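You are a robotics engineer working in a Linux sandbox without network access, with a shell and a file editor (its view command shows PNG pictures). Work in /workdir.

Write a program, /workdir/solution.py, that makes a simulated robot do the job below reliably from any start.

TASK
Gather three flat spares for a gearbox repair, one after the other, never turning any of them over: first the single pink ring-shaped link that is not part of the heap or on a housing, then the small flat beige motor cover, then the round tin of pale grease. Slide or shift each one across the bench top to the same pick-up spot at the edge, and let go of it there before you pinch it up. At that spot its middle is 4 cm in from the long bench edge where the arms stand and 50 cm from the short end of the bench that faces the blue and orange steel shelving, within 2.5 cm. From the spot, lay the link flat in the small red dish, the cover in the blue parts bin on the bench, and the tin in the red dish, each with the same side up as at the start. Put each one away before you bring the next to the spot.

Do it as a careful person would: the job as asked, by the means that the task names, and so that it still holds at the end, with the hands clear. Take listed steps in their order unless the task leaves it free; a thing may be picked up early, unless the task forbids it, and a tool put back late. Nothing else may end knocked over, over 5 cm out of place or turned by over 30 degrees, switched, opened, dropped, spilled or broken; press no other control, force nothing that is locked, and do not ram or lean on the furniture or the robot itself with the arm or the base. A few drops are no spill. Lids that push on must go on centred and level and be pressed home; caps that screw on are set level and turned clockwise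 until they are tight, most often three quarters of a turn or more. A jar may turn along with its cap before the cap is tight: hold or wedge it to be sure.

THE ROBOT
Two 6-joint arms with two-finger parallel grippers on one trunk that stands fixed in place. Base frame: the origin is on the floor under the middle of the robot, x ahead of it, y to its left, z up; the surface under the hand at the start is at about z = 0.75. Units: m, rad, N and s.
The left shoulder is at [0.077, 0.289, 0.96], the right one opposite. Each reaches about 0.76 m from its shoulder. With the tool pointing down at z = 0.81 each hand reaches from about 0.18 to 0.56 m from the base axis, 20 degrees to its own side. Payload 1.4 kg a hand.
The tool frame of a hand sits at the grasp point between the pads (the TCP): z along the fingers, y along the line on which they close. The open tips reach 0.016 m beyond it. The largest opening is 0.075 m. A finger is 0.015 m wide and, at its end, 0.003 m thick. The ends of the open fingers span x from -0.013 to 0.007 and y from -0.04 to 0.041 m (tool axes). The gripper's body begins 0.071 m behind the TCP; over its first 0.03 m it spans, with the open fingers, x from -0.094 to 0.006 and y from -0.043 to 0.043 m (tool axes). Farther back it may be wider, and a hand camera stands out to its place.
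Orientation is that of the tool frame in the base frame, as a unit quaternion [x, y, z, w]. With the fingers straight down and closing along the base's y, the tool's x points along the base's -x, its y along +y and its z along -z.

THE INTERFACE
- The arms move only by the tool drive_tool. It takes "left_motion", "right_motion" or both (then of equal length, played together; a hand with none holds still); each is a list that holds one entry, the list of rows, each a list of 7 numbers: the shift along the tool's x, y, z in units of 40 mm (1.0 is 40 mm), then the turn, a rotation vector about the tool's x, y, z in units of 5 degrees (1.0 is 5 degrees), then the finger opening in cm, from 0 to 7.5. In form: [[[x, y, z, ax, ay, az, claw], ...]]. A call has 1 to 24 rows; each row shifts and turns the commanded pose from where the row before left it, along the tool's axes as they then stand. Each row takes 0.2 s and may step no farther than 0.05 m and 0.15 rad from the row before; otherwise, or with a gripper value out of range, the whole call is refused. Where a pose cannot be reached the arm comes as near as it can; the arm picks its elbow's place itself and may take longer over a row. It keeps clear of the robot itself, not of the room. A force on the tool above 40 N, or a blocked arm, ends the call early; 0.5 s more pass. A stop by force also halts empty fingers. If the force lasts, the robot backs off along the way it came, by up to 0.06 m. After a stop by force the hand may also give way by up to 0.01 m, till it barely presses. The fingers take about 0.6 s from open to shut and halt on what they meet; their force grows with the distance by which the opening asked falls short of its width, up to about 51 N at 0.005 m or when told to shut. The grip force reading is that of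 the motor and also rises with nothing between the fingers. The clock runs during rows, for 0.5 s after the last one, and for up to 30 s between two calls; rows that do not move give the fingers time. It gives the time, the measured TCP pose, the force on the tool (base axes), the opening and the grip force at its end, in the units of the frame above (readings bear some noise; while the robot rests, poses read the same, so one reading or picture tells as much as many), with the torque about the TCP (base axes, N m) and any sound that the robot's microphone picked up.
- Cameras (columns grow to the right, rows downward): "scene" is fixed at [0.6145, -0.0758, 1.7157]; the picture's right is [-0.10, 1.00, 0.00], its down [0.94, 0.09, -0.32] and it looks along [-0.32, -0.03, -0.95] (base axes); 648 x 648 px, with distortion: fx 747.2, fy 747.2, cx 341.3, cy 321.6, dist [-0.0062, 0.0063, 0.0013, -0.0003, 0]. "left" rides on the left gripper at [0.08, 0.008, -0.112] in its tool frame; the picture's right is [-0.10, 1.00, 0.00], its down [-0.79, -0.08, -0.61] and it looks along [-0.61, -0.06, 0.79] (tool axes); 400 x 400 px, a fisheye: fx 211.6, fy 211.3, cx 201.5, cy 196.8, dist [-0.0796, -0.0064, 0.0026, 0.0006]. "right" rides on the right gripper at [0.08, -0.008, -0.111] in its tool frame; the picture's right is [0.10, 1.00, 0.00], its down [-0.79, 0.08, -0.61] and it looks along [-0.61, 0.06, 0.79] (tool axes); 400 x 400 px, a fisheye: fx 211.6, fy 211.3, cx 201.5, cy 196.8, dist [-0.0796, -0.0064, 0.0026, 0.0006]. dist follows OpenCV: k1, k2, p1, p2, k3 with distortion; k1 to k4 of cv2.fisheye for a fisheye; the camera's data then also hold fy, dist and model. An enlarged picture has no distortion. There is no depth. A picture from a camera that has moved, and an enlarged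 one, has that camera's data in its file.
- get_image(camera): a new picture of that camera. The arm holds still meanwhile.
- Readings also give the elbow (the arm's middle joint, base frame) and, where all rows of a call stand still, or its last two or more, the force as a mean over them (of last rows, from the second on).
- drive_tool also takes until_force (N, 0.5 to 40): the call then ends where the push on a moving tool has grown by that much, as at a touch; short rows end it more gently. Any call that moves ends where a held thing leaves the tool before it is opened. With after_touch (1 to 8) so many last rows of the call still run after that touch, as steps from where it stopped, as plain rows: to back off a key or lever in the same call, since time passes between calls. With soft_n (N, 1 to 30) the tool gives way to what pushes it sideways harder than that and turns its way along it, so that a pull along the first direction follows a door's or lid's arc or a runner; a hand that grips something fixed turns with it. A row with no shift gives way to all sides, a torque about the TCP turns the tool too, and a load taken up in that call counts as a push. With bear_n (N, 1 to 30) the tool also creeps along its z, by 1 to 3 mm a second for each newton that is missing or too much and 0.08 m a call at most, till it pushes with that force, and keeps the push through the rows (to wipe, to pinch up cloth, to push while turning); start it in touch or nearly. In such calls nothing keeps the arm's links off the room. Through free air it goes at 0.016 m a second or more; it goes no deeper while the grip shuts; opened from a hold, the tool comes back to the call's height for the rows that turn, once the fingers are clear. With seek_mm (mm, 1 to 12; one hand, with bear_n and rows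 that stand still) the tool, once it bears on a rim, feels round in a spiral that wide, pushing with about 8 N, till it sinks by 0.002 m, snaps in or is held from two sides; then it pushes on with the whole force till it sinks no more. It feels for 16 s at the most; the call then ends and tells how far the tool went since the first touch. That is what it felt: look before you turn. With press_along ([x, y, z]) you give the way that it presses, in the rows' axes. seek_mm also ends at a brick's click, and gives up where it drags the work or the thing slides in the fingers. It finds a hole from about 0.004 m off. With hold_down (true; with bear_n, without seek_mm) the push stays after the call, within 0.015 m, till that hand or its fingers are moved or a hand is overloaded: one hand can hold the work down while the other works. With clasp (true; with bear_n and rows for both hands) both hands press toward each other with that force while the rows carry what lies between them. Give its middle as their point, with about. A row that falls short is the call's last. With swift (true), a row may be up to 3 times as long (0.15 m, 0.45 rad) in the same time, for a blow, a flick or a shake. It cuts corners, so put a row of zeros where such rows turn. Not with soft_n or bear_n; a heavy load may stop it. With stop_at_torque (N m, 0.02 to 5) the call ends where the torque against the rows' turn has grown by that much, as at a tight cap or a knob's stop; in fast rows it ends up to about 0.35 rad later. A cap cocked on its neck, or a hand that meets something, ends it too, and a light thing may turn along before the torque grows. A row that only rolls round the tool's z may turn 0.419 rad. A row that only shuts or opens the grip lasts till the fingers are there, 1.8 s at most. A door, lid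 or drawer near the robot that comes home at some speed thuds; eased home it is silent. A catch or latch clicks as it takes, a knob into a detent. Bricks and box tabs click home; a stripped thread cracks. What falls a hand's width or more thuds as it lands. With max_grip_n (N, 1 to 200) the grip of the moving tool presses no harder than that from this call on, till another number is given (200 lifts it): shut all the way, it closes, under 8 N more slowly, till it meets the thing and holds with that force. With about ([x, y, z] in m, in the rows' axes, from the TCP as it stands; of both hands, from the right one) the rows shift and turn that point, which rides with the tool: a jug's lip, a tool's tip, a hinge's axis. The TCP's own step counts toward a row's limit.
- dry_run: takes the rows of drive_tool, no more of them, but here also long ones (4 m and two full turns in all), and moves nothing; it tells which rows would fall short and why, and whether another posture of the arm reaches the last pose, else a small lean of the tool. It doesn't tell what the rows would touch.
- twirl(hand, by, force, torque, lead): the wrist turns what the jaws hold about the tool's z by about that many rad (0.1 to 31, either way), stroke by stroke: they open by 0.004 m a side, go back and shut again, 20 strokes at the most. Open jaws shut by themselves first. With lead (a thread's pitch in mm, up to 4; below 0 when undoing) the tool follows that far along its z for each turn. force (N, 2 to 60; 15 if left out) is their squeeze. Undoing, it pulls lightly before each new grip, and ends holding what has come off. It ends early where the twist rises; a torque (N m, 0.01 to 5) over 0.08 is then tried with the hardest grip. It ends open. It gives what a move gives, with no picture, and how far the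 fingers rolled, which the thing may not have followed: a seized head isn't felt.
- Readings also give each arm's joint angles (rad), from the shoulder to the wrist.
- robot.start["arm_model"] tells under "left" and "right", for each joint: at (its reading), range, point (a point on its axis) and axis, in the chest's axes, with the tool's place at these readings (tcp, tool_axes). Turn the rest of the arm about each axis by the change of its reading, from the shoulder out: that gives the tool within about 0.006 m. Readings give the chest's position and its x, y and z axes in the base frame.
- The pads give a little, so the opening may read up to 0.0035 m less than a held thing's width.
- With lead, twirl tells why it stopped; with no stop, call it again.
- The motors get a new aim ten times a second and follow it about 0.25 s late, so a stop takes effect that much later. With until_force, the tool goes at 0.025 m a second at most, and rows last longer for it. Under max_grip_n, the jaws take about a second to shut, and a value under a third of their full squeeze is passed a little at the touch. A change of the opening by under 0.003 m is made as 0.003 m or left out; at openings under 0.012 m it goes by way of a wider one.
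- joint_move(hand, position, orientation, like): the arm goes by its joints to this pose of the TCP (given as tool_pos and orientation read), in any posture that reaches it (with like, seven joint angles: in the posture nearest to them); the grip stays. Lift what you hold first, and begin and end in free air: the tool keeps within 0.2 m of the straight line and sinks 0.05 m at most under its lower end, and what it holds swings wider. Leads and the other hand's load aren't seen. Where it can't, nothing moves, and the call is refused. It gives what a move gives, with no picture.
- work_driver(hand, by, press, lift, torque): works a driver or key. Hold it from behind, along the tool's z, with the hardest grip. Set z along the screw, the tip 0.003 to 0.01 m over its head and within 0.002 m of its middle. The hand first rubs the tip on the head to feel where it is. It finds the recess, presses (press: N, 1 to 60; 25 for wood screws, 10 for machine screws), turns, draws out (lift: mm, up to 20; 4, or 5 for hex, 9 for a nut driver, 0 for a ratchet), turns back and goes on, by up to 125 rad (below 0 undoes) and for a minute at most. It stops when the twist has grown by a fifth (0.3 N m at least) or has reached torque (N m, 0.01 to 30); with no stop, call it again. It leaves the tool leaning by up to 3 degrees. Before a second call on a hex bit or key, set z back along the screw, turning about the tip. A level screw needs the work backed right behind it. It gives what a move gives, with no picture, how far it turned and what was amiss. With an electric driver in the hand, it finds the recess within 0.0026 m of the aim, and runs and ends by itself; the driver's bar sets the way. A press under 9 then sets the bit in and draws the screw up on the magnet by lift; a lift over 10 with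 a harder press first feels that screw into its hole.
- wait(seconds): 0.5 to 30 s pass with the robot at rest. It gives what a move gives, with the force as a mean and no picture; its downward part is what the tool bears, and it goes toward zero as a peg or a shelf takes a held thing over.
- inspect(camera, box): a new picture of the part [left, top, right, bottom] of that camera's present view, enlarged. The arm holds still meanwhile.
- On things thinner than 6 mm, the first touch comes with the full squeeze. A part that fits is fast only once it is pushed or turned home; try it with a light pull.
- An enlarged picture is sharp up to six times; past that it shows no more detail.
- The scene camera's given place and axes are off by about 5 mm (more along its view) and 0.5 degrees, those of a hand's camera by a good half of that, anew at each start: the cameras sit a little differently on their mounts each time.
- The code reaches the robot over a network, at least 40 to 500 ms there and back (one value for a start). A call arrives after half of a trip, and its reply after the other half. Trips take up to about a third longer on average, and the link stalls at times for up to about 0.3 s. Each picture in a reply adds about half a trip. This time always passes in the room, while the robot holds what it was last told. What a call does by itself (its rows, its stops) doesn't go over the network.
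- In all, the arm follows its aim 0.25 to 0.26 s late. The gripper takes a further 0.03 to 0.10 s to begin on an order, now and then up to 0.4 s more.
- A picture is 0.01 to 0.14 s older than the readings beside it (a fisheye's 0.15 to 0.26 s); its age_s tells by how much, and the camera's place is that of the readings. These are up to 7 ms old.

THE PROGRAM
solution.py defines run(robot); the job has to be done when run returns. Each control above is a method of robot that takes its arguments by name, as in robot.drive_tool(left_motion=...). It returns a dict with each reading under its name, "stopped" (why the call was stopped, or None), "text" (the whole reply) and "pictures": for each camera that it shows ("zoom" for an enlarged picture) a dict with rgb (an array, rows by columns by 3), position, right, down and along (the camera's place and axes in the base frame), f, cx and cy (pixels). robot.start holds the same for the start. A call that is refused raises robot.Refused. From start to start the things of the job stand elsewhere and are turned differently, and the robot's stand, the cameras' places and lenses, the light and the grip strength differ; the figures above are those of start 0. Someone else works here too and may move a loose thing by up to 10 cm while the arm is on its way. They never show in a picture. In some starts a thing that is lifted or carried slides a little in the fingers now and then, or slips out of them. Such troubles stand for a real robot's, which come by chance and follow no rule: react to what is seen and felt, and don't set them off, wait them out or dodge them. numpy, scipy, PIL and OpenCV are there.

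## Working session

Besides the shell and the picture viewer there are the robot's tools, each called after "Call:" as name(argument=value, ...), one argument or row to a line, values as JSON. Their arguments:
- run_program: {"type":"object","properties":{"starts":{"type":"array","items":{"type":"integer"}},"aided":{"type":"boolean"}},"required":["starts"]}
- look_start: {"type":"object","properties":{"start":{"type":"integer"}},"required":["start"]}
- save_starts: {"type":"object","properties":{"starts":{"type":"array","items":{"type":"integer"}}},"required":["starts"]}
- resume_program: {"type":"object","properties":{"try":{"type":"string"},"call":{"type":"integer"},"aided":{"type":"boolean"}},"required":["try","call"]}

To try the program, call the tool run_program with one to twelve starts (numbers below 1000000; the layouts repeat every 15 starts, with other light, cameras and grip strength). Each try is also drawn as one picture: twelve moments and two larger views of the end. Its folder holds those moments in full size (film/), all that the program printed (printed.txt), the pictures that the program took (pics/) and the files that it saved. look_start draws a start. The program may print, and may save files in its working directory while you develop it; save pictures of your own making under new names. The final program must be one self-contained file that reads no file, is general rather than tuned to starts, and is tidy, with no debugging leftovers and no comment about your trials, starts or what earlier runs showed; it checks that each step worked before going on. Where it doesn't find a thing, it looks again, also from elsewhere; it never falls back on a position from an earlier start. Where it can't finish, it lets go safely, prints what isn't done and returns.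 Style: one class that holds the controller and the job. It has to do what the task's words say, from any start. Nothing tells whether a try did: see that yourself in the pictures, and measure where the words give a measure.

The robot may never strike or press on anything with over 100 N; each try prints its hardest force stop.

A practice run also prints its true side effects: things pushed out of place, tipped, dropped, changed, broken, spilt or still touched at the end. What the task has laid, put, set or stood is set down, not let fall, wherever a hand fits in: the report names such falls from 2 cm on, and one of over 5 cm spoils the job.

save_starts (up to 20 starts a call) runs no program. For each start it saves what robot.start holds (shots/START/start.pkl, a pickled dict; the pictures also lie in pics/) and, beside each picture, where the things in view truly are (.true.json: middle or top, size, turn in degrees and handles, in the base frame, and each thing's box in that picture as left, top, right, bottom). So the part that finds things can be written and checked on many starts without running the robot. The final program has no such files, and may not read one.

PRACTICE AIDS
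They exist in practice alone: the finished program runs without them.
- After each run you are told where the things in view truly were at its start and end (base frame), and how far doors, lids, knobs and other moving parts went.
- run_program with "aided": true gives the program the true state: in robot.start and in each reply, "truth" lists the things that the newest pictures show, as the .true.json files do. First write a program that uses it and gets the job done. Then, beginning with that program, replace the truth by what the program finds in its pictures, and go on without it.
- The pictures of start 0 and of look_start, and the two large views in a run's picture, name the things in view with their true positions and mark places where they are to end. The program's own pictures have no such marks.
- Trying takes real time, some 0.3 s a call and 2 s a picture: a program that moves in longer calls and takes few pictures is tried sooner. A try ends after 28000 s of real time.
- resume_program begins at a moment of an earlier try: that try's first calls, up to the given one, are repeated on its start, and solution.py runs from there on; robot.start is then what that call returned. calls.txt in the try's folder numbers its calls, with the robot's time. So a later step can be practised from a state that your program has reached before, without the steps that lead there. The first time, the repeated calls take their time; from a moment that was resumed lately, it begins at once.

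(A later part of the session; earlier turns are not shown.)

```bash
cd /workdir && sed -n 1,420p p3_job.py
```

```text
# ---------------------------------------------------------------- the controller and the job

class SpareGatherer:
    """Drives both arms through the job. A step that fails raises RuntimeError."""

    def __init__(self, robot):
        self.robot = robot
        self.readings = robot.start
        self.places = {}
        self.set_down = set()
        self.edge = None
        self.spot = None
        self.arms = {hand: SimpleNamespace(
            shape=arm_shape(robot.start["arm_model"][hand], robot.start["chest position"]),
            command=self.tool(hand), opening=FULL_OPENING, parked=False, unsure=False,
            shift=np.zeros(3), turn=np.eye(3), mount=np.zeros(3)) for hand in SIDES}

    # ------------------------------------------------------------ the job

    def run(self):
        try:
            self.prepare()
            for name, container in ORDER:
                self.gather(name, container)
        except (RuntimeError, self.robot.Refused) as trouble:
            print(f"Cannot go on: {trouble}.")
        self.withdraw()
        for name, container in ORDER:
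            print(f"The {name} {'lies' if self.is_in(name, container) else 'is NOT put away'} in the {container}.")

    def prepare(self):
        """Map the bench, calibrate both hands against the map and find the pick-up spot."""
        self.withdraw()
        views = [self.survey()[0], *self.calibrate("left"), *self.calibrate("right")]
        more_views = self.hand_views()
        while (edge := find_long_edge(views)) is None or (corner := find_corner(views, edge)) is None:
            views.append(next(more_views, None))
            if views[-1] is None:
                raise RuntimeError("the corner of the bench is not in sight")
        inward, along = edge_axes(edge)
        self.edge, self.spot = edge, np.r_[corner + SPOT_FROM_EDGE * inward + SPOT_FROM_END * along, BENCH_Z]

    def gather(self, name, container):
        """Put one spare away by way of the spot; after a mishap, go on from wherever it lies."""
        slid = False
        for _ in range(STEPS_PER_SPARE):
            try:
                self.withdraw()
                self.locate({name, container} | THINGS.keys() - self.places.keys())
                if self.is_in(name, container):
                    return
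                self.set_down.discard(name)
                if slid and distance(self.places[name], self.spot) < SPOT_TOLERANCE:
                    self.put_away(name, container)
                else:
                    self.slide_to_spot(name, container)
                    slid = True
            except RuntimeError as trouble:
                print(f"Trouble with the {name}: {trouble}.")
        raise RuntimeError(f"the {name} did not get into the {container}")

    def is_in(self, name, container):
        return name in self.places and container_at(self.places[name], self.places) == container

    def slide_to_spot(self, name, container):
        """Pinch a spare, slide it over the bench to the spot, and let go of it."""
        grip = self.hover_over(name, lambda: self.plan_slide(name, container))
        hand, arm, (bend, end) = grip.hand, self.arms[grip.hand], grip.path
        poses = [*between(grip.pose, bend, 0.016), *between(bend, end, 0.016)]
        self.pinch(name, grip)
        floor = self.pose(hand)[2] - arm.shift[2]
        self.move(hand, [raised(self.pose(hand), -0.001)])
        for count, pose in enumerate(poses + [end] * 4, 1 - len(poses)):
            self.drag(hand, pose, floor + arm.shift[2])
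            self.places[name] = at_height(under_hand(self.pose(hand), grip.held), BENCH_Z)
            self.check_hold(hand, name)
            if count % 5 == 0:
                self.aligned_view(hand, carried=name)
            if count >= 0 and distance(self.pose(hand), end) < 0.003:
                break
        self.move(hand, [raised(self.pose(hand), -0.003)])
        self.touch(hand, floor + arm.shift[2])
        self.release(hand, THINGS[name].opening)

    def put_away(self, name, container):
        """Pinch a spare up from the spot and set it down in its container."""
        grip = self.hover_over(name, lambda: self.plan_transfer(name, container, self.places[name], {}))
        if distance(self.places[name], self.spot) > SPOT_TOLERANCE + 0.004:
            raise RuntimeError("it is no longer at the spot")
        hand = grip.hand
        self.pinch(name, grip)
        try:
            goal = self.bring_over(name, container, grip)
            self.lower(hand, goal, 0.012)
            self.touch(hand, goal[2])
            self.check_hold(hand, name)
        except RuntimeError:
            if self.holds(hand, name):
                self.carry(name, grip, raised(grip.pose, CARRY_ROOM))
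            raise
        self.places[name] = under_hand(self.pose(hand), grip.held)
        self.release(hand, self.gap(hand) + RELEASE_OPENING + 0.002)
        self.set_down.add(name)
        self.move(hand, [at_height(self.aim(hand), BENCH_Z + THINGS[container].height + HOVER)])
        self.note(self.aligned_view(hand, carried=name), name)

    def bring_over(self, name, container, grip):
        """Carry a spare over its container, as the cameras see it from there; gives the pose for setting down."""
        for _ in range(4):
            goal, before = self.plan_release(name, container, grip).pose, dict(self.places)
            self.carry(name, grip, raised(goal, THINGS[container].height + CARRY_ROOM - FLOOR_THICKNESS))
            view, seen = self.look_round(grip.hand, carried=name)
            if container not in {*seen, *view.landmarks}:
                raise RuntimeError(f"the {container} is not under the hand")
            if not has_moved(container, before[container], self.places[container], 0.003):
                return goal
        raise RuntimeError(f"the {container} does not stay in its place")

    def hover_over(self, name, plan):
        """Hover over a spare with a grip that fits what the cameras see from there, and give that grip."""
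        for _ in range(4):
            grip = plan()
            if grip is None:
                raise RuntimeError("no hand can get at it")
            before = dict(self.places)
            self.travel(grip.hand, raised(grip.pose, HOVER), THINGS[name].opening)
            if not self.note(self.look_round(grip.hand)[0], name):
                raise RuntimeError("the hand's camera does not see it")
            if not any(has_moved(other, place, self.places[other], 0.006) for other, place in before.items()):
                grip.pose = pinch_pose(name, self.places[name], *grip.pose[3:])
                return grip
        raise RuntimeError("things do not stay in their places")

    def pinch(self, name, grip):
        """Lower the open fingers round a spare and shut them on it."""
        hand, thing = grip.hand, THINGS[name]
        self.lower(hand, grip.pose, 0.005)
        if thing.tip_height == 0:
            self.touch(hand)
        else:
            self.steer(hand, grip.pose)
        before = self.places[name]
        if self.note(self.hand_view(hand), name) and has_moved(name, before, self.places[name], 0.009):
            raise RuntimeError("it is not between the fingers")
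        self.set_opening(hand, 0, max_grip_n=thing.grip)
        self.check_hold(hand, name)

    def carry(self, name, grip, goal):
        """Carry a spare to a pose, no higher than the things on the way ask for."""
        hand = grip.hand
        try:
            self.move(hand, self.plan_carry(name, grip, goal), step=0.016, rest=1)
            self.check_hold(hand, name)
        finally:
            self.places[name] = at_height(under_hand(self.pose(hand), grip.held), BENCH_Z)

    def holds(self, hand, name):
        return -0.006 < self.gap(hand) - THINGS[name].size[1] < 0.005

    def check_hold(self, hand, name):
        if not self.holds(hand, name):
            raise RuntimeError("the fingers do not hold it")

    def release(self, hand, opening):
        """Ease the push off, open the fingers and lift them clear.

        The joints' friction turns round as the hand rises, so the aim first goes to the hand's other side.
        """
        self.move(hand, [self.pose(hand) - np.clip(self.lag(hand), -FREE_LAG, FREE_LAG) * [1, 1, 0, 1, 1]])
        self.set_opening(hand, opening)
        self.move(hand, [raised(self.aim(hand), HOVER + 0.005)], step=0.01)

    def withdraw(self):
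        """Set down whatever a hand still holds, and park both arms."""
        for hand, arm in self.arms.items():
            try:
                if arm.opening == 0 and self.gap(hand) > 0.005:
                    self.touch(hand, depth=0.15)
                    self.release(hand, self.gap(hand) + RELEASE_OPENING + 0.002)
                self.park(hand)
            except (RuntimeError, self.robot.Refused) as trouble:
                print(f"The {hand} hand could not withdraw: {trouble}.")

    # ------------------------------------------------------------ planning

    def others(self, name):
        return {other: place for other, place in self.places.items() if other != name}

    def risks(self, hand, poses, name, gap, held=None, rise=HOVER):
        """For each pose, a cost for coming near other things, the robot's plate or the arm's limits."""
        arm = self.arms[hand]
        costs = strain(arm, poses, rise)
        able = costs < 2 * RISK_LIMIT
        if able.any():
            points = outline(poses[able], name, gap, held)
            room = room_for(poses[able], points, self.others(name))
            plate = prism_distance(points[..., 0] - arm.shift[0] - PLATE_FRONT, points[..., 2] - PLATE_TOP).min(axis=1)
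            costs[able] += shortfall(room, 0.012, 0.005) + shortfall(room, 0.03, 0.04) + shortfall(plate, 0.024, 0.005)
        return np.where(able, costs, np.inf)

    def grips(self, name, place, skews=(0,)):
        """The ways to pinch a spare at a place, square to its sides or a little askew; the best first."""
        thing = THINGS[name]
        ways = [(yaw, 0) for yaw in YAWS] if name == "tin" else list(itertools.product((0, np.pi), skews))
        poses = np.array([pinch_pose(name, place, wrap(place[3] + place[4] * thing.twist + turn + skew), lean)
                          for turn, skew in ways for lean in LEANS])
        awkward = np.array([10 * skew ** 2 + thing.lean_cost * lean ** 2 for _, skew in ways for lean in LEANS])
        grips = []
        for hand in SIDES:
            risks = self.risks(hand, poses, name, thing.opening)
            grips += [SimpleNamespace(hand=hand, pose=pose, held=in_hand(pose, place), cost=risk + extra)
                      for pose, risk, extra in zip(poses, risks, awkward) if risk < RISK_LIMIT]
        return sorted(grips, key=lambda grip: grip.cost)

    def plan_release(self, name, container, grip):
        """The best pose for setting a held spare down in a container, leaving room for the spares to come."""
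        box, place, thing = THINGS[container], self.places[container], THINGS[name]
        slack = (np.array(box.foot) - thing.size[1]) / 2 - WALL_THICKNESS
        grid = [(x * slack[0], y * slack[1], FLOOR_THICKNESS)
                for x in np.linspace(-0.9, 0.9, 17) for y in np.linspace(-0.8, 0.8, 7)]
        poses = poses_over(put(np.array(grid), place), wrap(place[3] + YAWS), grip.pose[4], grip.held)
        costs = self.risks(grip.hand, poses, name, thing.size[1] + RELEASE_OPENING, grip.held, box.height + HOVER)
        for later, home in ORDER[ORDER.index((name, container)) + 1:]:
            if home == container:
                offset = (box.foot[0] - THINGS[later].size[0]) / 2 - WALL_THICKNESS - 0.005
                ends = put(np.array([[offset, 0, FLOOR_THICKNESS], [-offset, 0, FLOOR_THICKNESS]]), place)
                foot = load_outline(poses, name, grip.held)
                room = np.maximum(*[room_for(poses, foot, {later: np.r_[end, 0, 1]}) for end in ends])
                costs += shortfall(room, 0.012, 0.005)
        return SimpleNamespace(pose=poses[costs.argmin()], cost=costs.min())

    def plan_transfer(self, name, container, place, release_costs):
        """The best grip for taking a spare from a place to its container, or None; release_costs is a memo."""
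        best = None
        for grip in self.grips(name, place):
            if best and grip.cost >= best.cost:
                break
            key = (grip.hand, grip.pose[4], round(grip.held[0], 4))
            if key not in release_costs:
                release_costs[key] = self.plan_release(name, container, grip).cost
            grip.cost += release_costs[key]
            if best is None or grip.cost < best.cost:
                best = grip
        return best

    def plan_slide(self, name, container):
        """The best grip, with its path, for sliding a spare to the spot so that it can be put away from there."""
        place, release_costs = self.places[name], {}
        transfers = [self.plan_transfer(name, container, np.r_[self.spot, place[3] + turn, place[4]], release_costs)
                     for turn in YAWS]
        later = np.array([transfer.cost if transfer else np.inf for transfer in transfers])
        options = []
        for grip in self.grips(name, place, SKEWS):
            ends = poses_over(self.spot, grip.pose[3] + YAWS, grip.pose[4], grip.held)
            risks = self.risks(grip.hand, ends, name, THINGS[name].opening, grip.held)
            costs = grip.cost + risks + later + 0.2 * np.abs(YAWS)
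            options += [(cost, grip, end) for cost, end, risk in zip(costs, ends, risks) if risk < RISK_LIMIT]
        best = None
        for cost, grip, end in sorted(options, key=lambda option: option[0])[:30]:
            if best and cost >= best.cost - 0.5:
                break
            path_cost, path = self.plan_path(name, grip, end)
            if best is None or cost + path_cost < best.cost:
                best = SimpleNamespace(**{**vars(grip), "cost": cost + path_cost, "path": path})
        return best

    def plan_path(self, name, grip, end):
        """The best way, with its cost, for a spare that slides from its grip to a pose by one bend."""
        start, inward = grip.pose, edge_axes(self.edge)[0]
        aside = heading(np.arctan2(end[0] - start[0], start[1] - end[1]))
        best = (np.inf, None)
        for share, detour in itertools.product((0.5, 0.1, 0.9), (0, 0.025, -0.025, 0.05, -0.05, 0.08, -0.08, 0.12, -0.12)):
            for turned in (share, 0, 1):
                bend = start + (end - start) * [share, share, share, turned, 0] + np.r_[detour * aside, 0, 0, 0]
                poses = np.vstack([between(start, bend, 0.012), between(bend, end, 0.012)])
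                risks = self.risks(grip.hand, poses, name, THINGS[name].size[1], grip.held)
                risks += shortfall((poses[:, :2] - self.edge[0, :2]) @ inward, 0.034, 0.005)
                cost = risks.max() + 0.1 * risks.sum() + 0.012 * len(poses)
                if cost < best[0] - 0.05:
                    best = (cost, np.array([bend, end]))
            if best[0] < 0.5:
                break
        return best

    def plan_carry(self, name, grip, goal):
        """Poses that lift a spare and bring it to a pose, rising only to pass over what is in the way."""
        start = self.pose(grip.hand)
        start = np.r_[start[:2], max(start[2], grip.pose[2] + CARRY_ROOM), start[3], goal[4]]
        poses = np.vstack([start, between(start, at_height(goal, start[2]), 0.012)])
        needed = np.r_[poses[:-1, 2], goal[2]]
        for z in np.arange(start[2], TRAVEL_Z + 0.02, 0.004):
            poses[:, 2] = z
            room = room_for(poses, outline(poses, name, THINGS[name].size[1], grip.held), self.others(name))
            needed = np.where(room < CARRY_ROOM - 0.004, np.maximum(needed, z + 0.004), needed)
        steps = np.arange(len(poses))
        poses[:, 2] = (needed - 0.012 * np.maximum(np.abs(steps[:, None] - steps) - 1, 0)).max(axis=1)
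        return np.vstack([poses, goal])

    # ------------------------------------------------------------ looking

    def survey(self, carried=None):
        """Look at the bench from above and note what has moved; gives the view and the things in sight."""
        view = make_view(self.robot.get_image(camera="scene")["pictures"]["scene"])
        seen = set()
        for name in THINGS:
            for blob in self.candidates(view, name)[:3] if name != carried else ():
                if self.still_there(view, name, blob, 0.002) or self.note(self.close_up(view, name, blob.place), name):
                    seen.add(name)
                    break
        return view, seen

    def close_up(self, view, name, place):
        """An enlarged scene view of a thing and some bench top round it."""
        container = container_at(place, self.places)
        if container and not THINGS[name].hollow:
            name, place = container, self.places[container]
        box = box_round(view, place[:3], 0.7 * THINGS[name].size[0] + 0.04)
        return make_view(self.robot.inspect(camera="scene", box=box)["pictures"]["zoom"])

    def candidates(self, view, name):
        """The blobs that may be a thing; those in easy reach and near its last place come first."""
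        blobs = list(find(view, name, self.places))
        for blob in blobs:
            reach = min(distance(blob.place, arm.shape.base) for arm in self.arms.values()) - THINGS[name].size[0] / 2
            away = distance(blob.place, self.places[name]) if name in self.places else abs(blob.place[1]) - 0.18
            blob.score = blob.overlap - 2 * max(reach - 0.53, 0) - 2 * max(away - 0.13, 0)
        return sorted((blob for blob in blobs if blob.score > 0.45), key=lambda blob: -blob.score)

    def still_there(self, view, name, blob, slack):
        """Whether a blob shows a thing at the place that is known."""
        if name not in self.places:
            return False
        return (not has_moved(name, blob.place, self.places[name], slack)
                or overlap(view, name, self.places[name], blob) > blob.overlap - 0.03)

    def note(self, view, name, slack=0.0):
        """Whether a thing surely shows in a view; its place is taken from there unless it is within the slack."""
        for blob in self.candidates(view, name):
            if slack and self.still_there(view, name, blob, slack):
                return True
            if blob.overlap > SURE and blob.share > SURE:
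                self.update(name, blob.place)
                return True
        return False

    def update(self, name, place):
        """Give a thing a new place; a container takes along what lies in it."""
        for other in self.others(name):
            if self.is_in(other, name):
                old = self.places[name]
                yaw = old[3] + wrap(2 * (place[3] - old[3])) / 2
                self.places[other] = under_hand(np.r_[place[:3], yaw], in_hand(old, self.places[other]))
        self.places[name] = place

    def locate(self, names):
        """Find things from above, or else with the hands' cameras; what was set down may lie hidden."""
        missing = names - self.set_down - self.survey()[1]
        if missing:
            missing -= self.survey()[1]
        views = self.hand_views()
        while missing and (view := next(views, None)):
            missing = {other for other in missing if not self.note(view, other)}
        if missing:
            raise RuntimeError(f"the {' and the '.join(missing)} cannot be seen")

    def look_round(self, hand, carried=None):
        """Note what has moved, from above and from a hand; gives the hand's view and the things in sight."""
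        seen = self.survey(carried)[1]
        view = self.aligned_view(hand, carried)
        for name, place in self.others(carried).items():
            near = distance(place, view.position) < THINGS[name].size[0] / 2 + 0.15
            if name not in seen and near and self.note(view, name, 0.004):
                seen.add(name)
        return view, seen

    def hand_views(self):
        """Views of the bench from several poses of either hand."""
        for hand in sorted(SIDES, key=SIDES.get):
            for pose in LOOK_POSES:
                self.travel(hand, self.mirrored(hand, pose), FULL_OPENING)
                yield self.aligned_view(hand)

    def hand_view(self, hand):
        """A hand camera's view, set into the map by the readings and the calibration."""
        arm = self.arms[hand]
        view = make_view(self.robot.get_image(camera=hand)["pictures"][hand])
        position, axes = self.tool(hand)
        view.position += axes @ arm.mount
        move_view(view, position + axes @ TIP_IN_TOOL, arm.shift, arm.turn)
        return view

    def aligned_view(self, hand, carried=None, error=FINE_ERROR):
        """A hand camera's view fitted to the map by landmarks; the hand's calibration is corrected by that fit."""
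        arm, view, pivot = self.arms[hand], self.hand_view(hand), self.pose(hand)[:3]
        places = {name: place for name, place in self.others(carried).items()
                  if THINGS[name].hollow or not container_at(place, self.places)}
        shift, turn, view.landmarks = fit_camera(view, pivot, places, self.edge, error)
        move_view(view, pivot, shift, turn)
        arm.shift, arm.turn = arm.shift + shift, turn @ arm.turn
        return view

    def calibrate(self, hand):
        """Find how a hand's camera sits and how far its readings are from the map; gives two fitted views."""
        arm, views = self.arms[hand], []
        for pose in LOOK_POSES:
            self.travel(hand, self.mirrored(hand, pose), FULL_OPENING)
            if not arm.mount.any():
                self.measure_mount(hand)
            before = arm.shift, arm.turn
            view = self.aligned_view(hand, error=FINE_ERROR if views else RAW_ERROR)
            if len(view.landmarks) >= 3:
                views.append(view)
            else:
                arm.shift, arm.turn = before
            if len(views) == 2:
                return views
        if not views:
            raise RuntimeError(f"the {hand} hand's camera cannot be fitted to the bench")
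        return views
```

```bash
cd /workdir && sed -n 420,600p p3_job.py; cat dev_tail.py; cat build.sh; cat t_plan.py; cat replay.py; cat pic.py
```

```text
        return views

    def measure_mount(self, hand):
        """Find from the fingertips in its picture how far a hand's camera is from its stated position."""
        position, axes = self.tool(hand)
        view = make_view(self.robot.get_image(camera=hand)["pictures"][hand])
        box = box_round(view, position + axes @ TIP_CORNER_IN_TOOL, 0.05)
        view = make_view(self.robot.inspect(camera=hand, box=box)["pictures"]["zoom"])
        camera = camera_from_fingertips(view, axes, self.gap(hand))
        stated = (view.position - position) @ axes
        if camera is not None and np.linalg.norm(camera - stated) < 0.015:
            self.arms[hand].mount = camera - stated

    # ------------------------------------------------------------ moving

    @staticmethod
    def mirrored(hand, pose):
        return pose * [1, SIDES[hand], 1, SIDES[hand], 1]

    def tool(self, hand):
        """The position and the axes of a tool as they are read."""
        return (np.array(self.readings[f"{hand}_tool_pos"], float),
                Rotation.from_quat(self.readings[f"{hand}_orientation"]).as_matrix())

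    def gap(self, hand):
        return self.readings[f"{hand}_finger_gap"]

    def in_map(self, hand, position, axes):
        arm = self.arms[hand]
        yaw, pitch, _ = Rotation.from_matrix(arm.turn @ axes @ HAND_TO_TOOL).as_euler("ZYX")
        return np.r_[position + axes @ TIP_IN_TOOL + arm.shift, yaw, -pitch]

    def pose(self, hand):
        """Where a hand is."""
        return self.in_map(hand, *self.tool(hand))

    def aim(self, hand):
        """Where a hand is told to be."""
        return self.in_map(hand, *self.arms[hand].command)

    def rows_to(self, hand, pose):
        """The rows that take a hand's command to a pose."""
        arm = self.arms[hand]
        position, axes = arm.command
        new_axes = arm.turn.T @ hand_axes(pose) @ HAND_TO_TOOL
        arm.command = (pose[:3] - arm.shift - new_axes @ TIP_IN_TOOL, new_axes)
        shift, turn = arm.command[0] - position, Rotation.from_matrix(axes.T @ new_axes).as_rotvec()
        count = int(max(np.linalg.norm(shift) / MAX_SHIFT, np.linalg.norm(turn) / MAX_TURN)) + 1
        turns = Rotation.from_rotvec(np.outer(np.arange(count) / count, turn)).as_matrix()
        return [[*(shift / count @ axes @ so_far / 0.04), *(np.degrees(turn / count) / 5)] for so_far in turns]

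    def drive(self, hand, rows, **options):
        """Play rows; where they are cut short or out of reach, the command is only roughly known after that."""
        arm = self.arms[hand]
        arm.parked = False
        for first in range(0, len(rows), MAX_ROWS):
            motion = [[float(value) for value in (*row, arm.opening * 100)] for row in rows[first:first + MAX_ROWS]]
            self.readings = self.robot.drive_tool(**{f"{hand}_motion": [motion]}, **options)
            if self.readings["stopped"] or any("out of reach" in key for key in self.readings):
                arm.command, arm.unsure = self.tool(hand), True
                break
        if self.readings["stopped"]:
            raise RuntimeError(f"the {hand} hand stopped ({self.readings['stopped']})")

    def move(self, hand, goals, step=0.03, rest=0):
        """Send a hand through poses in straight lines, at a step a row."""
        rows = [row for goal in goals for pose in between(self.aim(hand), goal, step)
                for row in self.rows_to(hand, pose)]
        self.drive(hand, rows + [[0] * 6] * rest)

    def set_opening(self, hand, opening, **options):
        self.arms[hand].opening = opening
        self.drive(hand, [[0] * 6] * 2, **options)

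    def travel(self, hand, goal, opening):
        """Go to a pose with the other arm parked, by way of a height that clears all things."""
        self.park(next(other for other in SIDES if other != hand))
        self.fly(hand, goal, opening)

    def park(self, hand):
        """Take a hand out of the way; a command that is only roughly known is set anew there."""
        arm = self.arms[hand]
        if not arm.parked:
            self.fly(hand, self.mirrored(hand, PARK_POSE), FULL_OPENING)
        if arm.unsure:
            position, axes = arm.command
            self.readings = self.robot.joint_move(
                hand=hand, position=position.tolist(), orientation=Rotation.from_matrix(axes).as_quat().tolist(),
                like=list(self.readings[f"{hand}_joint angles"]))
        arm.parked, arm.unsure = True, False

    def fly(self, hand, goal, opening):
        aim = self.aim(hand)
        if aim[2] < TRAVEL_Z - 0.005:
            self.move(hand, [at_height(aim, max(aim[2], BENCH_Z + HOVER)), aloft(aim)], step=0.02)
        self.arms[hand].opening = opening
        self.move(hand, [aloft(goal), goal], rest=1)

    def lag(self, hand):
        """How far a hand's aim is ahead of it."""
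        return self.aim(hand) - self.pose(hand)

    def steer(self, hand, goal, tolerance=0.0015):
        """Bring a hand to a pose nearby, by aiming past it as far as the soft joints lag."""
        for _ in range(5):
            if np.abs(goal - self.pose(hand))[:3].max() < tolerance:
                return
            self.move(hand, [goal + np.r_[np.clip(self.lag(hand)[:3], -MAX_LAG, MAX_LAG), 0, 0]], step=0.004)
        if np.abs(goal - self.pose(hand))[:3].max() > 0.005:
            raise RuntimeError(f"the {hand} hand is held up")

    def drag(self, hand, goal, floor):
        """Go one step over the bench, aiming lower if the hand floats and higher if it rubs too hard."""
        lag = self.lag(hand)
        rubbing = np.hypot(*lag[:2]) - FREE_LAG[0]
        if rubbing > 0.025:
            raise RuntimeError(f"the {hand} hand is held up")
        floating = max(self.pose(hand)[2] - floor - 0.0005, 0) if rubbing < 0.002 else 0
        z = np.clip(self.aim(hand)[2] + np.clip(0.25 * rubbing, -0.0005, 0.003) - floating, floor - 0.008, floor + 0.008)
        self.move(hand, [np.r_[goal[:2] + np.clip(lag[:2], -FREE_LAG[:2], FREE_LAG[:2]), z, goal[3:]]], step=0.01)

    def lower(self, hand, goal, height):
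        """Lower a hand in a plumb line to a height over a pose."""
        for step, tolerance in ((0.05, 0.005), (0.021, 0.0025), (0.009, 0.002), (0, 0.0015)):
            if self.pose(hand)[2] > goal[2] + height + step + 0.002:
                self.steer(hand, raised(goal, height + step), tolerance)

    def touch(self, hand, floor=0.0, depth=0.036):
        """Go down in small steps until the hand has not followed two of them, or one at the floor's height."""
        step = 0.003
        heights = [np.inf, self.pose(hand)[2]]
        for _ in range(round(depth / step)):
            self.move(hand, [raised(self.aim(hand), -step)], step=0.002)
            heights.append(self.pose(hand)[2])
            steps = 1 if heights[-1] < floor + step else 2
            if heights[-1 - steps] - heights[-1] < 0.4 * step * steps and self.lag(hand)[2] < -0.005:
                return
        raise RuntimeError(f"the {hand} hand does not meet the surface")


def run(robot):
    SpareGatherer(robot).run()


# ================= development only =================
import pickle, time, traceback, functools
NAME={'crank link':'link','motor cover':'cover','grease tin':'tin','reject dish':'dish','pin bin':'bin'}
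DEV=[]; CALLS=[]; TRUE={}
def say(*a): DEV.append(' '.join(str(x) for x in a))
def mm(v): return '['+' '.join(f'{x*1000:.1f}' for x in v)+']'
def pp(p): return '['+' '.join(f'{x*1000:.1f}' for x in p[:3])+f' {np.degrees(p[3]):.0f} {np.degrees(p[4]):.0f}]'
def pl(p): return '['+' '.join(f'{x*1000:.1f}' for x in p[:3])+f' {np.degrees(wrap(p[3])):.0f} {p[4]:.0f}]'
def truth(r):
    out=''
    for t in r.get('truth') or []:
        if t['name'] in NAME and 'centre' in t:
            n=NAME[t['name']]; v=np.r_[t['centre'],t.get('yaw',0),t.get('tilt',0)]
            if n not in TRUE or np.abs((v-TRUE[n])*[1000,1000,1000,.5,.5]).max()>0.8:
                out+=f' |{n} {mm(v[:3])} y{v[3]:.0f} t{v[4]:.0f}'; TRUE[n]=v
        if 'strip' in t['name'] and 'spot' not in TRUE:
            TRUE['spot']=np.array([t['top'][0]-.135+.04,t['top'][1]-.85+.5]); out+=f" |spot {mm(TRUE['spot'])}"
    return out
class Spy:
    def __init__(s,robot): s._r=robot; s.start=robot.start; s.Refused=robot.Refused; s.job=None; CALLS.append(('start',{},robot.start)); say('start',truth(robot.start))
    def __getattr__(s,name):
        def call(**kw):
            r=getattr(s._r,name)(**kw); CALLS.append((name,kw,r)); j=s.job
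            if name=='drive_tool':
                h='left' if 'left_motion' in kw else 'right'
                p=j.in_map(h,np.array(r[h+'_tool_pos']),Rotation.from_quat(r[h+'_orientation']).as_matrix())
                say(f'    {len(CALLS)-1} t{r["time_s"]:.0f} {h[0]} n{len(kw[h+"_motion"][0])}',pp(p),'lag',mm((p-j.aim(h))[:3]),f'g{r[h+"_finger_gap"]*1000:.1f}/{r[h+"_grasp_force"]:.0f} F',np.round(r[h+'_wrist_force']).astype(int),r['stopped'] or '',*['SHORT '+str(v) for k,v in r.items() if 'out of reach' in k],truth(r))
            else: say(f'    {len(CALLS)-1} {name}',*kw.values(),truth(r))
            return r
        return call
def traced(name,show):
    f=getattr(SpareGatherer,name)
    @functools.wraps(f)
    def g(self,*a,**k):
        t=time.process_time()
        if show is None: say('==',name,*[x for x in a if isinstance(x,str)])
        try: r=f(self,*a,**k)
        except RuntimeError as e: say('  !!',name,e); raise
        if show: say('  ',name,show(self,r,*a,**k),f'({time.process_time()-t:.1f}s)')
        return r
    setattr(SpareGatherer,name,g)
def rel(j,n): return pl(j.places[n])+(' d'+mm(j.places[n][:2]-TRUE[n][:2]) if n in TRUE else '')
for n in ('slide_to_spot','put_away','pinch','carry','release','withdraw','calibrate','locate'): traced(n,None)
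traced('plan_slide',lambda j,r,*a: r and f'{r.hand} {pp(r.pose)} cost {r.cost:.1f} path '+' '.join(pp(p) for p in r.path))
traced('hover_over',lambda j,r,*a: f'{r.hand} {pp(r.pose)} cost {r.cost:.1f}')
traced('prepare',lambda j,r: f'spot {mm(j.spot)} edge {mm(j.edge[:,0])} mounts '+' '.join(mm(a.mount) for a in j.arms.values())+' spot err '+(mm(j.spot[:2]-TRUE['spot']-np.mean([j.places[n][:2]-TRUE[n][:2] for n in ('link','cover') if n in TRUE and n in j.places],axis=0)) if 'spot' in TRUE else ''))
traced('survey',lambda j,r,*a,**k: ' '.join(f'{n}{"" if n in r[1] else "?"}{rel(j,n)}' for n in j.places))
traced('note',lambda j,r,v,n,*a: f'{n} {a} {r} '+(rel(j,n) if r else '')+' cands '+' '.join(f'{b.overlap:.2f}/{b.share:.2f}/{b.score:.2f}' for b in j.candidates(v,n)))
_av=SpareGatherer.aligned_view
def aligned_view(j,h,*a,**k):
    s0=j.arms[h].shift; v=_av(j,h,*a,**k)
    say('   align',h,','.join(v.landmarks),'d',mm(j.arms[h].shift-s0),'shift',mm(j.arms[h].shift),'turn',np.round(Rotation.from_matrix(j.arms[h].turn).as_rotvec(degrees=True),1)); return v
SpareGatherer.aligned_view=aligned_view
def run(robot):
    spy=Spy(robot); j=SpareGatherer(spy); spy.job=j
    try: j.run()
    except Exception: say(traceback.format_exc()); print(traceback.format_exc()[-600:])
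    finally:
        open('dev.txt','w').write('\n'.join(DEV)+'\n')
        pickle.dump([(n,k,{**r,'pictures':{c:{**p,'rgb':None} for c,p in (r.get('pictures') or {}).items()}}) for n,k,r in CALLS],open('log.pkl','wb'))
#!/bin/bash
cd /workdir
cat p1_geometry.py <(echo) p2_vision.py <(echo) p3_job.py > lib.py
if [ "$1" = final ]; then cp lib.py solution.py; else cat lib.py dev_tail.py > solution.py; fi
python -c "import ast;ast.parse(open('solution.py').read())" && wc -l solution.py
from lib import *
import pickle, json, sys, time
NAME={'crank link':'link','motor cover':'cover','grease tin':'tin','reject dish':'dish','pin bin':'bin'}
def pp(p): return '['+' '.join(f'{x*1000:.0f}' for x in p[:2])+f' {np.degrees(p[3]):.0f} {np.degrees(p[4]):.0f}]'
def layout(i):
    s=pickle.load(open(f'shots/{i}/start.pkl','rb')); T={}
    for k in range(i%15,60,15):
      for c in('scene','left','right'):
        for t in json.load(open(f'shots/{k}/pics/000_{c}.true.json'))['things']:
            if 'centre' in t and t['name'] in NAME:
                n=NAME[t['name']]; T[n]=np.array([*t['centre'][:2],.75,np.radians(t['yaw']+{'link':16,'bin':90}.get(n,0)),1])
            if 'strip' in t['name']: ex,ey=t['top'][0]-.135,t['top'][1]-.85
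    j=SpareGatherer(SimpleNamespace(start=s)); j.places={n:T[n] for n in THINGS}
    j.edge=np.array([[ex,-.3,.75],[ex,.3,.75]]); j.spot=np.array([ex+.04,ey+.5,.75])
    return j
if __name__=='__main__':
  for i in range(int(sys.argv[1]),int(sys.argv[2])):
    j=layout(i); print(i,'spot',j.spot[:2],{n:pp(p) for n,p in j.places.items() if n in('dish','bin')})
    for n,c in ORDER:
        t=time.time(); g=j.plan_slide(n,c)
        if g is None: print('  ',n,'NO PLAN',pp(j.places[n])); continue
        t1=time.time()-t
        j.places[n]=under_hand(g.path[-1],g.held); g2=j.plan_transfer(n,c,j.places[n],{}); r=j.plan_release(n,c,g2)
        room=room_for(r.pose[None],outline(r.pose[None],n,THINGS[n].size[1]+RELEASE_OPENING,g2.held),j.others(n))[0]
        room0=room_for(g.pose[None],outline(g.pose[None],n,THINGS[n].opening,None),j.others(n))[0]
        j.places[n]=under_hand(r.pose,g2.held); loc=in_hand(j.places[c],j.places[n])
        print(f'   {n:5s} {g.hand[0]} {pp(g.pose)} r{room0*1000:.0f} {pp(g.path[0])} {pp(g.path[1])} c{g.cost:.1f} {t1:.1f}s | {g2.hand[0]} {pp(g2.pose)} {pp(r.pose)} c{g2.cost:.1f} room {room*1000:.1f} st {stretch_and_roll(j.arms[g2.hand],r.pose[None])[0][0]:.2f} at {loc[0]*1000:.0f},{loc[1]*1000:.0f}')
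"""replay.py RUNDIR : run the current dev solution on the logged replies until its calls differ."""
import sys, pickle, importlib.util
import glob, cv2
def attach(L,run):
    files=sorted(f for f in glob.glob(run+'/pics/*.png') if '/000_' not in f); k=0
    for n,kw,r in L[1:]:
        for c,p in r['pictures'].items():
            assert files[k].endswith(c+'.png'),(files[k],c); p['rgb']=cv2.imread(files[k])[...,::-1].copy(); p['file']=files[k]; k+=1
class End(BaseException): pass
class Replay:
    replay=True
    class Refused(Exception): pass
    def __init__(s,run,stop=10**9): s.L=pickle.load(open(run+'/log.pkl','rb')); s.start=s.L[0][2]; s.k=0; s.stop=stop; attach(s.L,run)
    def __getattr__(s,name):
        def call(**kw):
            s.k+=1
            if s.k>=len(s.L) or s.k>s.stop or s.L[s.k][0]!=name: raise End(f'{s.k} {name}')
            return s.L[s.k][2]
        return call
def job_at(run,stop):
    import solution as S
    S.DEV.clear(); S.CALLS.clear(); S.TRUE.clear()
    r=Replay(run,stop); spy=S.Spy(r); j=S.SpareGatherer(spy); spy.job=j; views=[]
    mk=S.make_view
    def keep(p): v=mk(p); v.rgb=p['rgb']; v.call=r.k; views.append(v); return v
    S.make_view=keep
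    try: j.run()
    except End: pass
    finally: S.make_view=mk
    return j,{v.call:v for v in views},S
if __name__=='__main__':
    j,v,S=job_at(sys.argv[1],int(sys.argv[2]) if len(sys.argv)>2 else 10**9); print('\n'.join(S.DEV))
"""pic.py RUN call[,call...] [size] : montage of the pictures taken at those calls -> view/a.png"""
import sys, pickle, cv2, numpy as np
from replay import attach
run=sys.argv[1]; L=pickle.load(open(run+'/log.pkl','rb')); attach(L,run); size=int(sys.argv[3]) if len(sys.argv)>3 else 600
ims=[]
for k in map(int,sys.argv[2].split(',')):
    p=list(L[k][2]['pictures'].values())[0]; im=cv2.resize(p['rgb'][...,::-1],(size,size),interpolation=cv2.INTER_CUBIC).copy()
    cv2.putText(im,str(k),(5,22),0,.7,(0,255,0),2); ims.append(im)
n=min(len(ims),1800//size if len(ims)!=4 else 2); ims+=[np.zeros_like(ims[0])]*(-len(ims)%n)
cv2.imwrite('view/a.png',np.vstack([np.hstack(ims[i:i+n]) for i in range(0,len(ims),n)]))
```

```bash
cd /workdir && sed -i 's/stretch_and_roll/posture/' t_plan.py && (python t_plan.py 0 8 > /tmp/a.txt 2>&1 & python t_plan.py 8 15 > /tmp/b.txt 2>&1; wait; cat /tmp/a.txt /tmp/b.txt)
```

```text
0 spot [ 0.3 -0.1] {'dish': '[484 13 74 57]', 'bin': '[555 -252 183 57]'}
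   link  r [416 -74 110 0] r17 [358 -85 110 0] [300 -96 110 0] c4.4 1.7s | l [300 -96 -70 17] [470 -4 -16 17] c4.1 room 5.9 st 0.90 at -21,4
   cover r [291 -13 28 -10] r24 [296 -56 43 -10] [300 -100 58 -10] c0.5 0.3s | r [300 -100 58 6] [521 -254 3 6] c0.1 room 21.4 st 0.90 at 34,0
   tin   l [350 65 -125 0] r50 [325 -17 -125 0] [300 -100 -125 0] c2.7 1.1s | r [300 -100 85 28] [488 25 14 28] c2.5 room 5.6 st 0.87 at 13,0
1 spot [ 0.3  -0.05] {'dish': '[488 -8 -75 57]', 'bin': '[535 -210 191 57]'}
   link  r [448 -77 120 6] r4 [349 -179 120 6] [299 -46 120 6] c8.4 3.7s | l [299 -46 -60 17] [474 10 30 17] c4.7 room 5.0 st 0.92 at -21,-4
   cover l [390 -49 -35 12] r20 [345 -50 -50 12] [300 -50 -65 12] c0.4 0.3s | r [300 -50 115 0] [494 -218 11 0] c0.0 room 21.4 st 0.91 at 42,0
   tin   l [322 156 37 0] r50 [311 53 37 0] [300 -50 37 0] c2.9 1.0s | l [300 -50 -143 22] [491 -20 -15 22] c2.7 room 5.0 st 0.91 at 13,-0
2 spot [ 0.35 -0.05] {'dish': '[535 91 3 57]', 'bin': '[606 -209 91 57]'}
   link  r [469 -76 -23 17] r17 [411 -62 15 17] [353 -48 52 17] c5.5 1.0s | l [353 -48 -128 12] [514 98 -87 12] c3.7 room 5.9 st 0.92 at -21,4
   cover l [383 10 37 0] r33 [366 -20 37 0] [350 -50 37 0] c0.4 0.3s | r [350 -50 37 17] [580 -243 1 17] c0.4 room 12.5 st 0.92 at -34,27
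   tin   l [385 112 -117 0] r50 [368 31 -117 0] [350 -50 -117 0] c2.6 0.6s | l [350 -50 -132 22] [548 92 -57 22] c2.7 room 5.0 st 0.91 at 13,0
3 spot [ 0.25 -0.1 ] {'dish': '[426 -50 170 57]', 'bin': '[484 -285 16 57]'}
   link  r [314 -163 120 0] r50 [282 -133 105 0] [249 -104 90 0] c3.3 2.2s | r [249 -104 90 0] [445 -62 80 0] c3.1 room 5.9 st 0.90 at -21,4
   cover r [257 21 -39 -20] r10 [254 -39 -54 -20] [250 -100 -69 -20] c2.6 0.8s | r [250 -100 -69 -10] [435 -299 16 -10] c1.4 room 14.6 st 0.86 at -51,0
   tin   r [289 94 -46 -20] r37 [261 80 -46 -20] [250 -100 -46 -20] c4.6 1.6s | r [250 -100 74 -10] [413 -50 80 -10] c3.9 room 3.0 st 0.94 at 13,2
4 spot [ 0.25 -0.05] {'dish': '[427 19 58 57]', 'bin': '[508 -190 85 57]'}
   link  r [358 -143 31 17] r15 [304 -99 61 17] [249 -54 91 17] c5.0 3.0s | r [249 -54 91 0] [409 6 -32 0] c3.2 room 5.9 st 0.90 at -21,4
   cover r [266 13 40 -20] r11 [258 -19 55 -20] [250 -50 70 -20] c1.7 0.3s | r [250 -50 70 -10] [504 -232 85 -10] c0.2 room 16.3 st 0.89 at -42,0
   tin   r [316 84 132 -10] r50 [283 17 102 -10] [250 -50 72 -10] c4.4 1.7s | r [250 -50 72 -10] [434 27 148 -10] c3.9 room 3.8 st 0.89 at 11,-1
5 spot [0.25 0.  ] {'dish': '[450 75 62 57]', 'bin': '[564 -122 202 57]'}
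   link  r [371 -57 106 0] r45 [310 -30 99 0] [249 -4 91 0] c3.8 2.1s | l [249 -4 -89 12] [467 89 -28 12] c3.6 room 5.9 st 0.84 at 21,-4
   cover l [232 78 -60 -20] r27 [265 45 -75 -20] [250 0 -90 -20] c5.8 0.3s | r [250 0 90 12] [525 -138 22 12] c0.8 room 20.5 st 0.91 at 42,-0
   tin   l [314 101 -73 -10] r31 [282 50 -73 -10] [250 0 -73 -10] c4.3 1.0s | l [250 0 -73 0] [444 66 -13 0] c4.1 room 3.8 st 0.92 at -11,1
6 spot [0.35 0.  ] {'dish': '[555 71 -179 57]', 'bin': '[637 -109 190 57]'}
   link  l [480 55 -6 22] r9 [417 26 -6 22] [353 -2 -6 22] c9.0 0.8s | l [353 -2 -17 22] [534 71 -74 22] c5.8 room 4.2 st 0.92 at 21,-4
   cover l [391 71 20 0] r50 [370 36 28 0] [350 0 35 0] c2.7 0.2s | r [350 0 35 22] [581 -132 10 22] c2.6 room 5.2 st 0.92 at 59,13
   tin   l [419 226 50 0] r50 [384 113 50 0] [350 0 50 0] c3.1 0.5s | l [350 0 -130 28] [568 71 -59 28] c2.9 room 4.9 st 0.92 at -13,0
7 spot [ 0.3  -0.05] {'dish': '[494 77 21 57]', 'bin': '[615 -157 187 57]'}
   link  l [432 -5 0 6] r13 [366 -26 -30 6] [299 -46 -60 6] c4.2 1.6s | l [299 -46 -60 6] [472 77 -69 6] c3.2 room 5.9 st 0.90 at -21,4
   cover l [340 55 -74 0] r50 [320 2 -74 0] [300 -50 -74 0] c0.5 0.2s | r [300 -50 106 17] [565 -163 7 17] c0.3 room 14.6 st 0.92 at 51,-0
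   tin   l [334 164 -125 0] r50 [317 57 -125 0] [300 -50 -125 0] c2.9 0.8s | l [300 -50 -140 22] [506 82 -39 22] c2.7 room 5.0 st 0.83 at 13,0
8 spot [ 0.25 -0.05] {'dish': '[455 132 29 57]', 'bin': '[511 -140 6 57]'}
   link  r [371 -95 115 -20] r12 [310 -74 100 -20] [249 -54 85 -20] c5.7 1.6s | l [249 -54 -95 12] [477 135 -61 12] c3.6 room 5.9 st 0.82 at 21,-4
   cover r [265 83 77 0] r50 [258 16 77 0] [250 -50 77 0] c1.3 0.4s | r [250 -50 77 0] [477 -144 6 0] c0.6 room 21.4 st 0.92 at -34,0
   tin   l [312 195 43 -20] r50 [281 72 43 -20] [250 -50 43 -20] c4.6 1.0s | l [250 -50 -77 -10] [445 128 -61 -10] c3.9 room 3.2 st 0.93 at -11,1
9 spot [0.3 0. ] {'dish': '[493 95 114 57]', 'bin': '[603 -123 -16 57]'}
   link  l [454 2 -133 0] r33 [379 2 -133 0] [304 1 -133 0] c4.1 1.6s | l [304 1 -144 12] [494 73 24 12] c3.6 room 5.9 st 0.90 at -21,4
   cover l [403 184 -85 6] r29 [352 92 -85 6] [300 0 -85 6] c1.9 0.2s | r [300 0 95 17] [551 -122 -16 17] c1.6 room 7.9 st 0.93 at -51,-13
   tin   l [396 282 -102 0] r50 [348 141 -102 0] [300 0 -102 0] c2.8 0.8s | l [300 0 -102 28] [488 107 54 28] c2.5 room 5.6 st 0.86 at 13,-0
10 spot [ 0.25 -0.1 ] {'dish': '[471 -60 -33 57]', 'bin': '[509 -246 10 57]'}
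   link  r [347 -169 -18 17] r13 [348 -69 35 17] [251 -96 87 17] c5.7 1.6s | r [251 -96 87 12] [458 -42 57 12] c3.6 room 5.9 st 0.87 at -21,4
   cover r [262 37 87 -10] r8 [256 -31 79 -10] [250 -100 72 -10] c1.7 0.4s | r [250 -100 72 0] [484 -250 10 0] c0.5 room 21.4 st 0.88 at -25,0
   tin   r [325 59 -45 -20] r25 [288 -20 -45 -20] [250 -100 -45 -20] c4.8 1.1s | r [250 -100 90 22] [482 -67 27 22] c4.1 room 5.0 st 0.80 at 13,0
11 spot [ 0.3 -0.1] {'dish': '[505 48 -85 57]', 'bin': '[594 -228 165 57]'}
   link  r [439 -118 48 0] r20 [365 -135 48 0] [297 -102 48 0] c4.5 1.2s | l [297 -102 -132 17] [512 69 5 17] c4.1 room 5.9 st 0.90 at -21,4
   cover r [412 -50 125 0] r43 [356 -75 125 0] [300 -100 125 0] c0.3 0.3s | r [300 -100 125 12] [553 -217 -15 12] c0.2 room 20.5 st 0.92 at 42,0
   tin   l [390 170 39 0] r50 [345 35 39 0] [300 -100 39 0] c3.0 0.7s | l [300 -100 -141 22] [506 35 -25 22] c2.7 room 5.0 st 0.87 at 13,0
12 spot [ 0.25 -0.05] {'dish': '[437 15 -114 57]', 'bin': '[508 -232 260 57]'}
   link  r [368 -93 -17 12] r14 [308 -73 88 12] [249 -54 88 12] c4.6 2.5s | r [249 -54 88 0] [421 -0 -24 0] c3.1 room 5.9 st 0.92 at 21,-4
   cover r [256 61 7 -20] r26 [276 -40 52 -20] [250 -50 52 -20] c1.2 0.4s | r [250 -50 52 -20] [499 -282 80 -20] c0.4 room 14.6 st 0.90 at 51,0
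   tin   l [248 144 53 -20] r50 [249 47 46 -20] [250 -50 38 -20] c5.8 1.1s | r [250 -50 68 -10] [443 22 141 -10] c5.0 room 1.6 st 0.92 at -9,3
13 spot [ 0.3  -0.05] {'dish': '[487 82 94 57]', 'bin': '[555 -238 268 57]'}
   link  r [450 -122 121 0] r27 [375 -88 114 0] [301 -54 106 0] c4.2 1.3s | l [301 -54 -63 12] [494 103 4 12] c3.6 room 5.9 st 0.88 at 21,-4
   cover l [344 58 -20 0] r22 [322 4 -35 0] [300 -50 -50 0] c0.4 0.3s | r [300 -50 130 12] [542 -238 -2 12] c0.2 room 18.4 st 0.89 at -0,-13
   tin   l [329 127 -111 0] r50 [314 38 -111 0] [300 -50 -111 0] c2.9 0.8s | l [300 -50 -141 22] [488 69 -26 22] c2.7 room 5.0 st 0.81 at -13,0
14 spot [ 0.25 -0.05] {'dish': '[433 63 -98 57]', 'bin': '[606 -186 -87 57]'}
   link  r [386 -165 104 0] r50 [319 -106 97 0] [251 -46 89 0] c3.5 2.2s | l [251 -46 -91 0] [422 44 -8 0] c3.1 room 5.9 st 0.90 at 21,-4
   cover r [305 11 8 -10] r27 [277 -20 46 -10] [250 -50 83 -10] c3.5 0.2s | r [250 -50 83 17] [581 -221 3 17] c2.7 room 12.5 st 0.93 at 34,-27
   tin   l [323 121 -74 -10] r27 [286 35 -74 -10] [250 -50 -74 -10] c4.5 1.0s | l [250 -50 -74 0] [436 73 -8 0] c4.2 room 3.8 st 0.90 at -11,1
```

```bash
cd /workdir && ./build.sh dev
```

```text
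1267 solution.py
```

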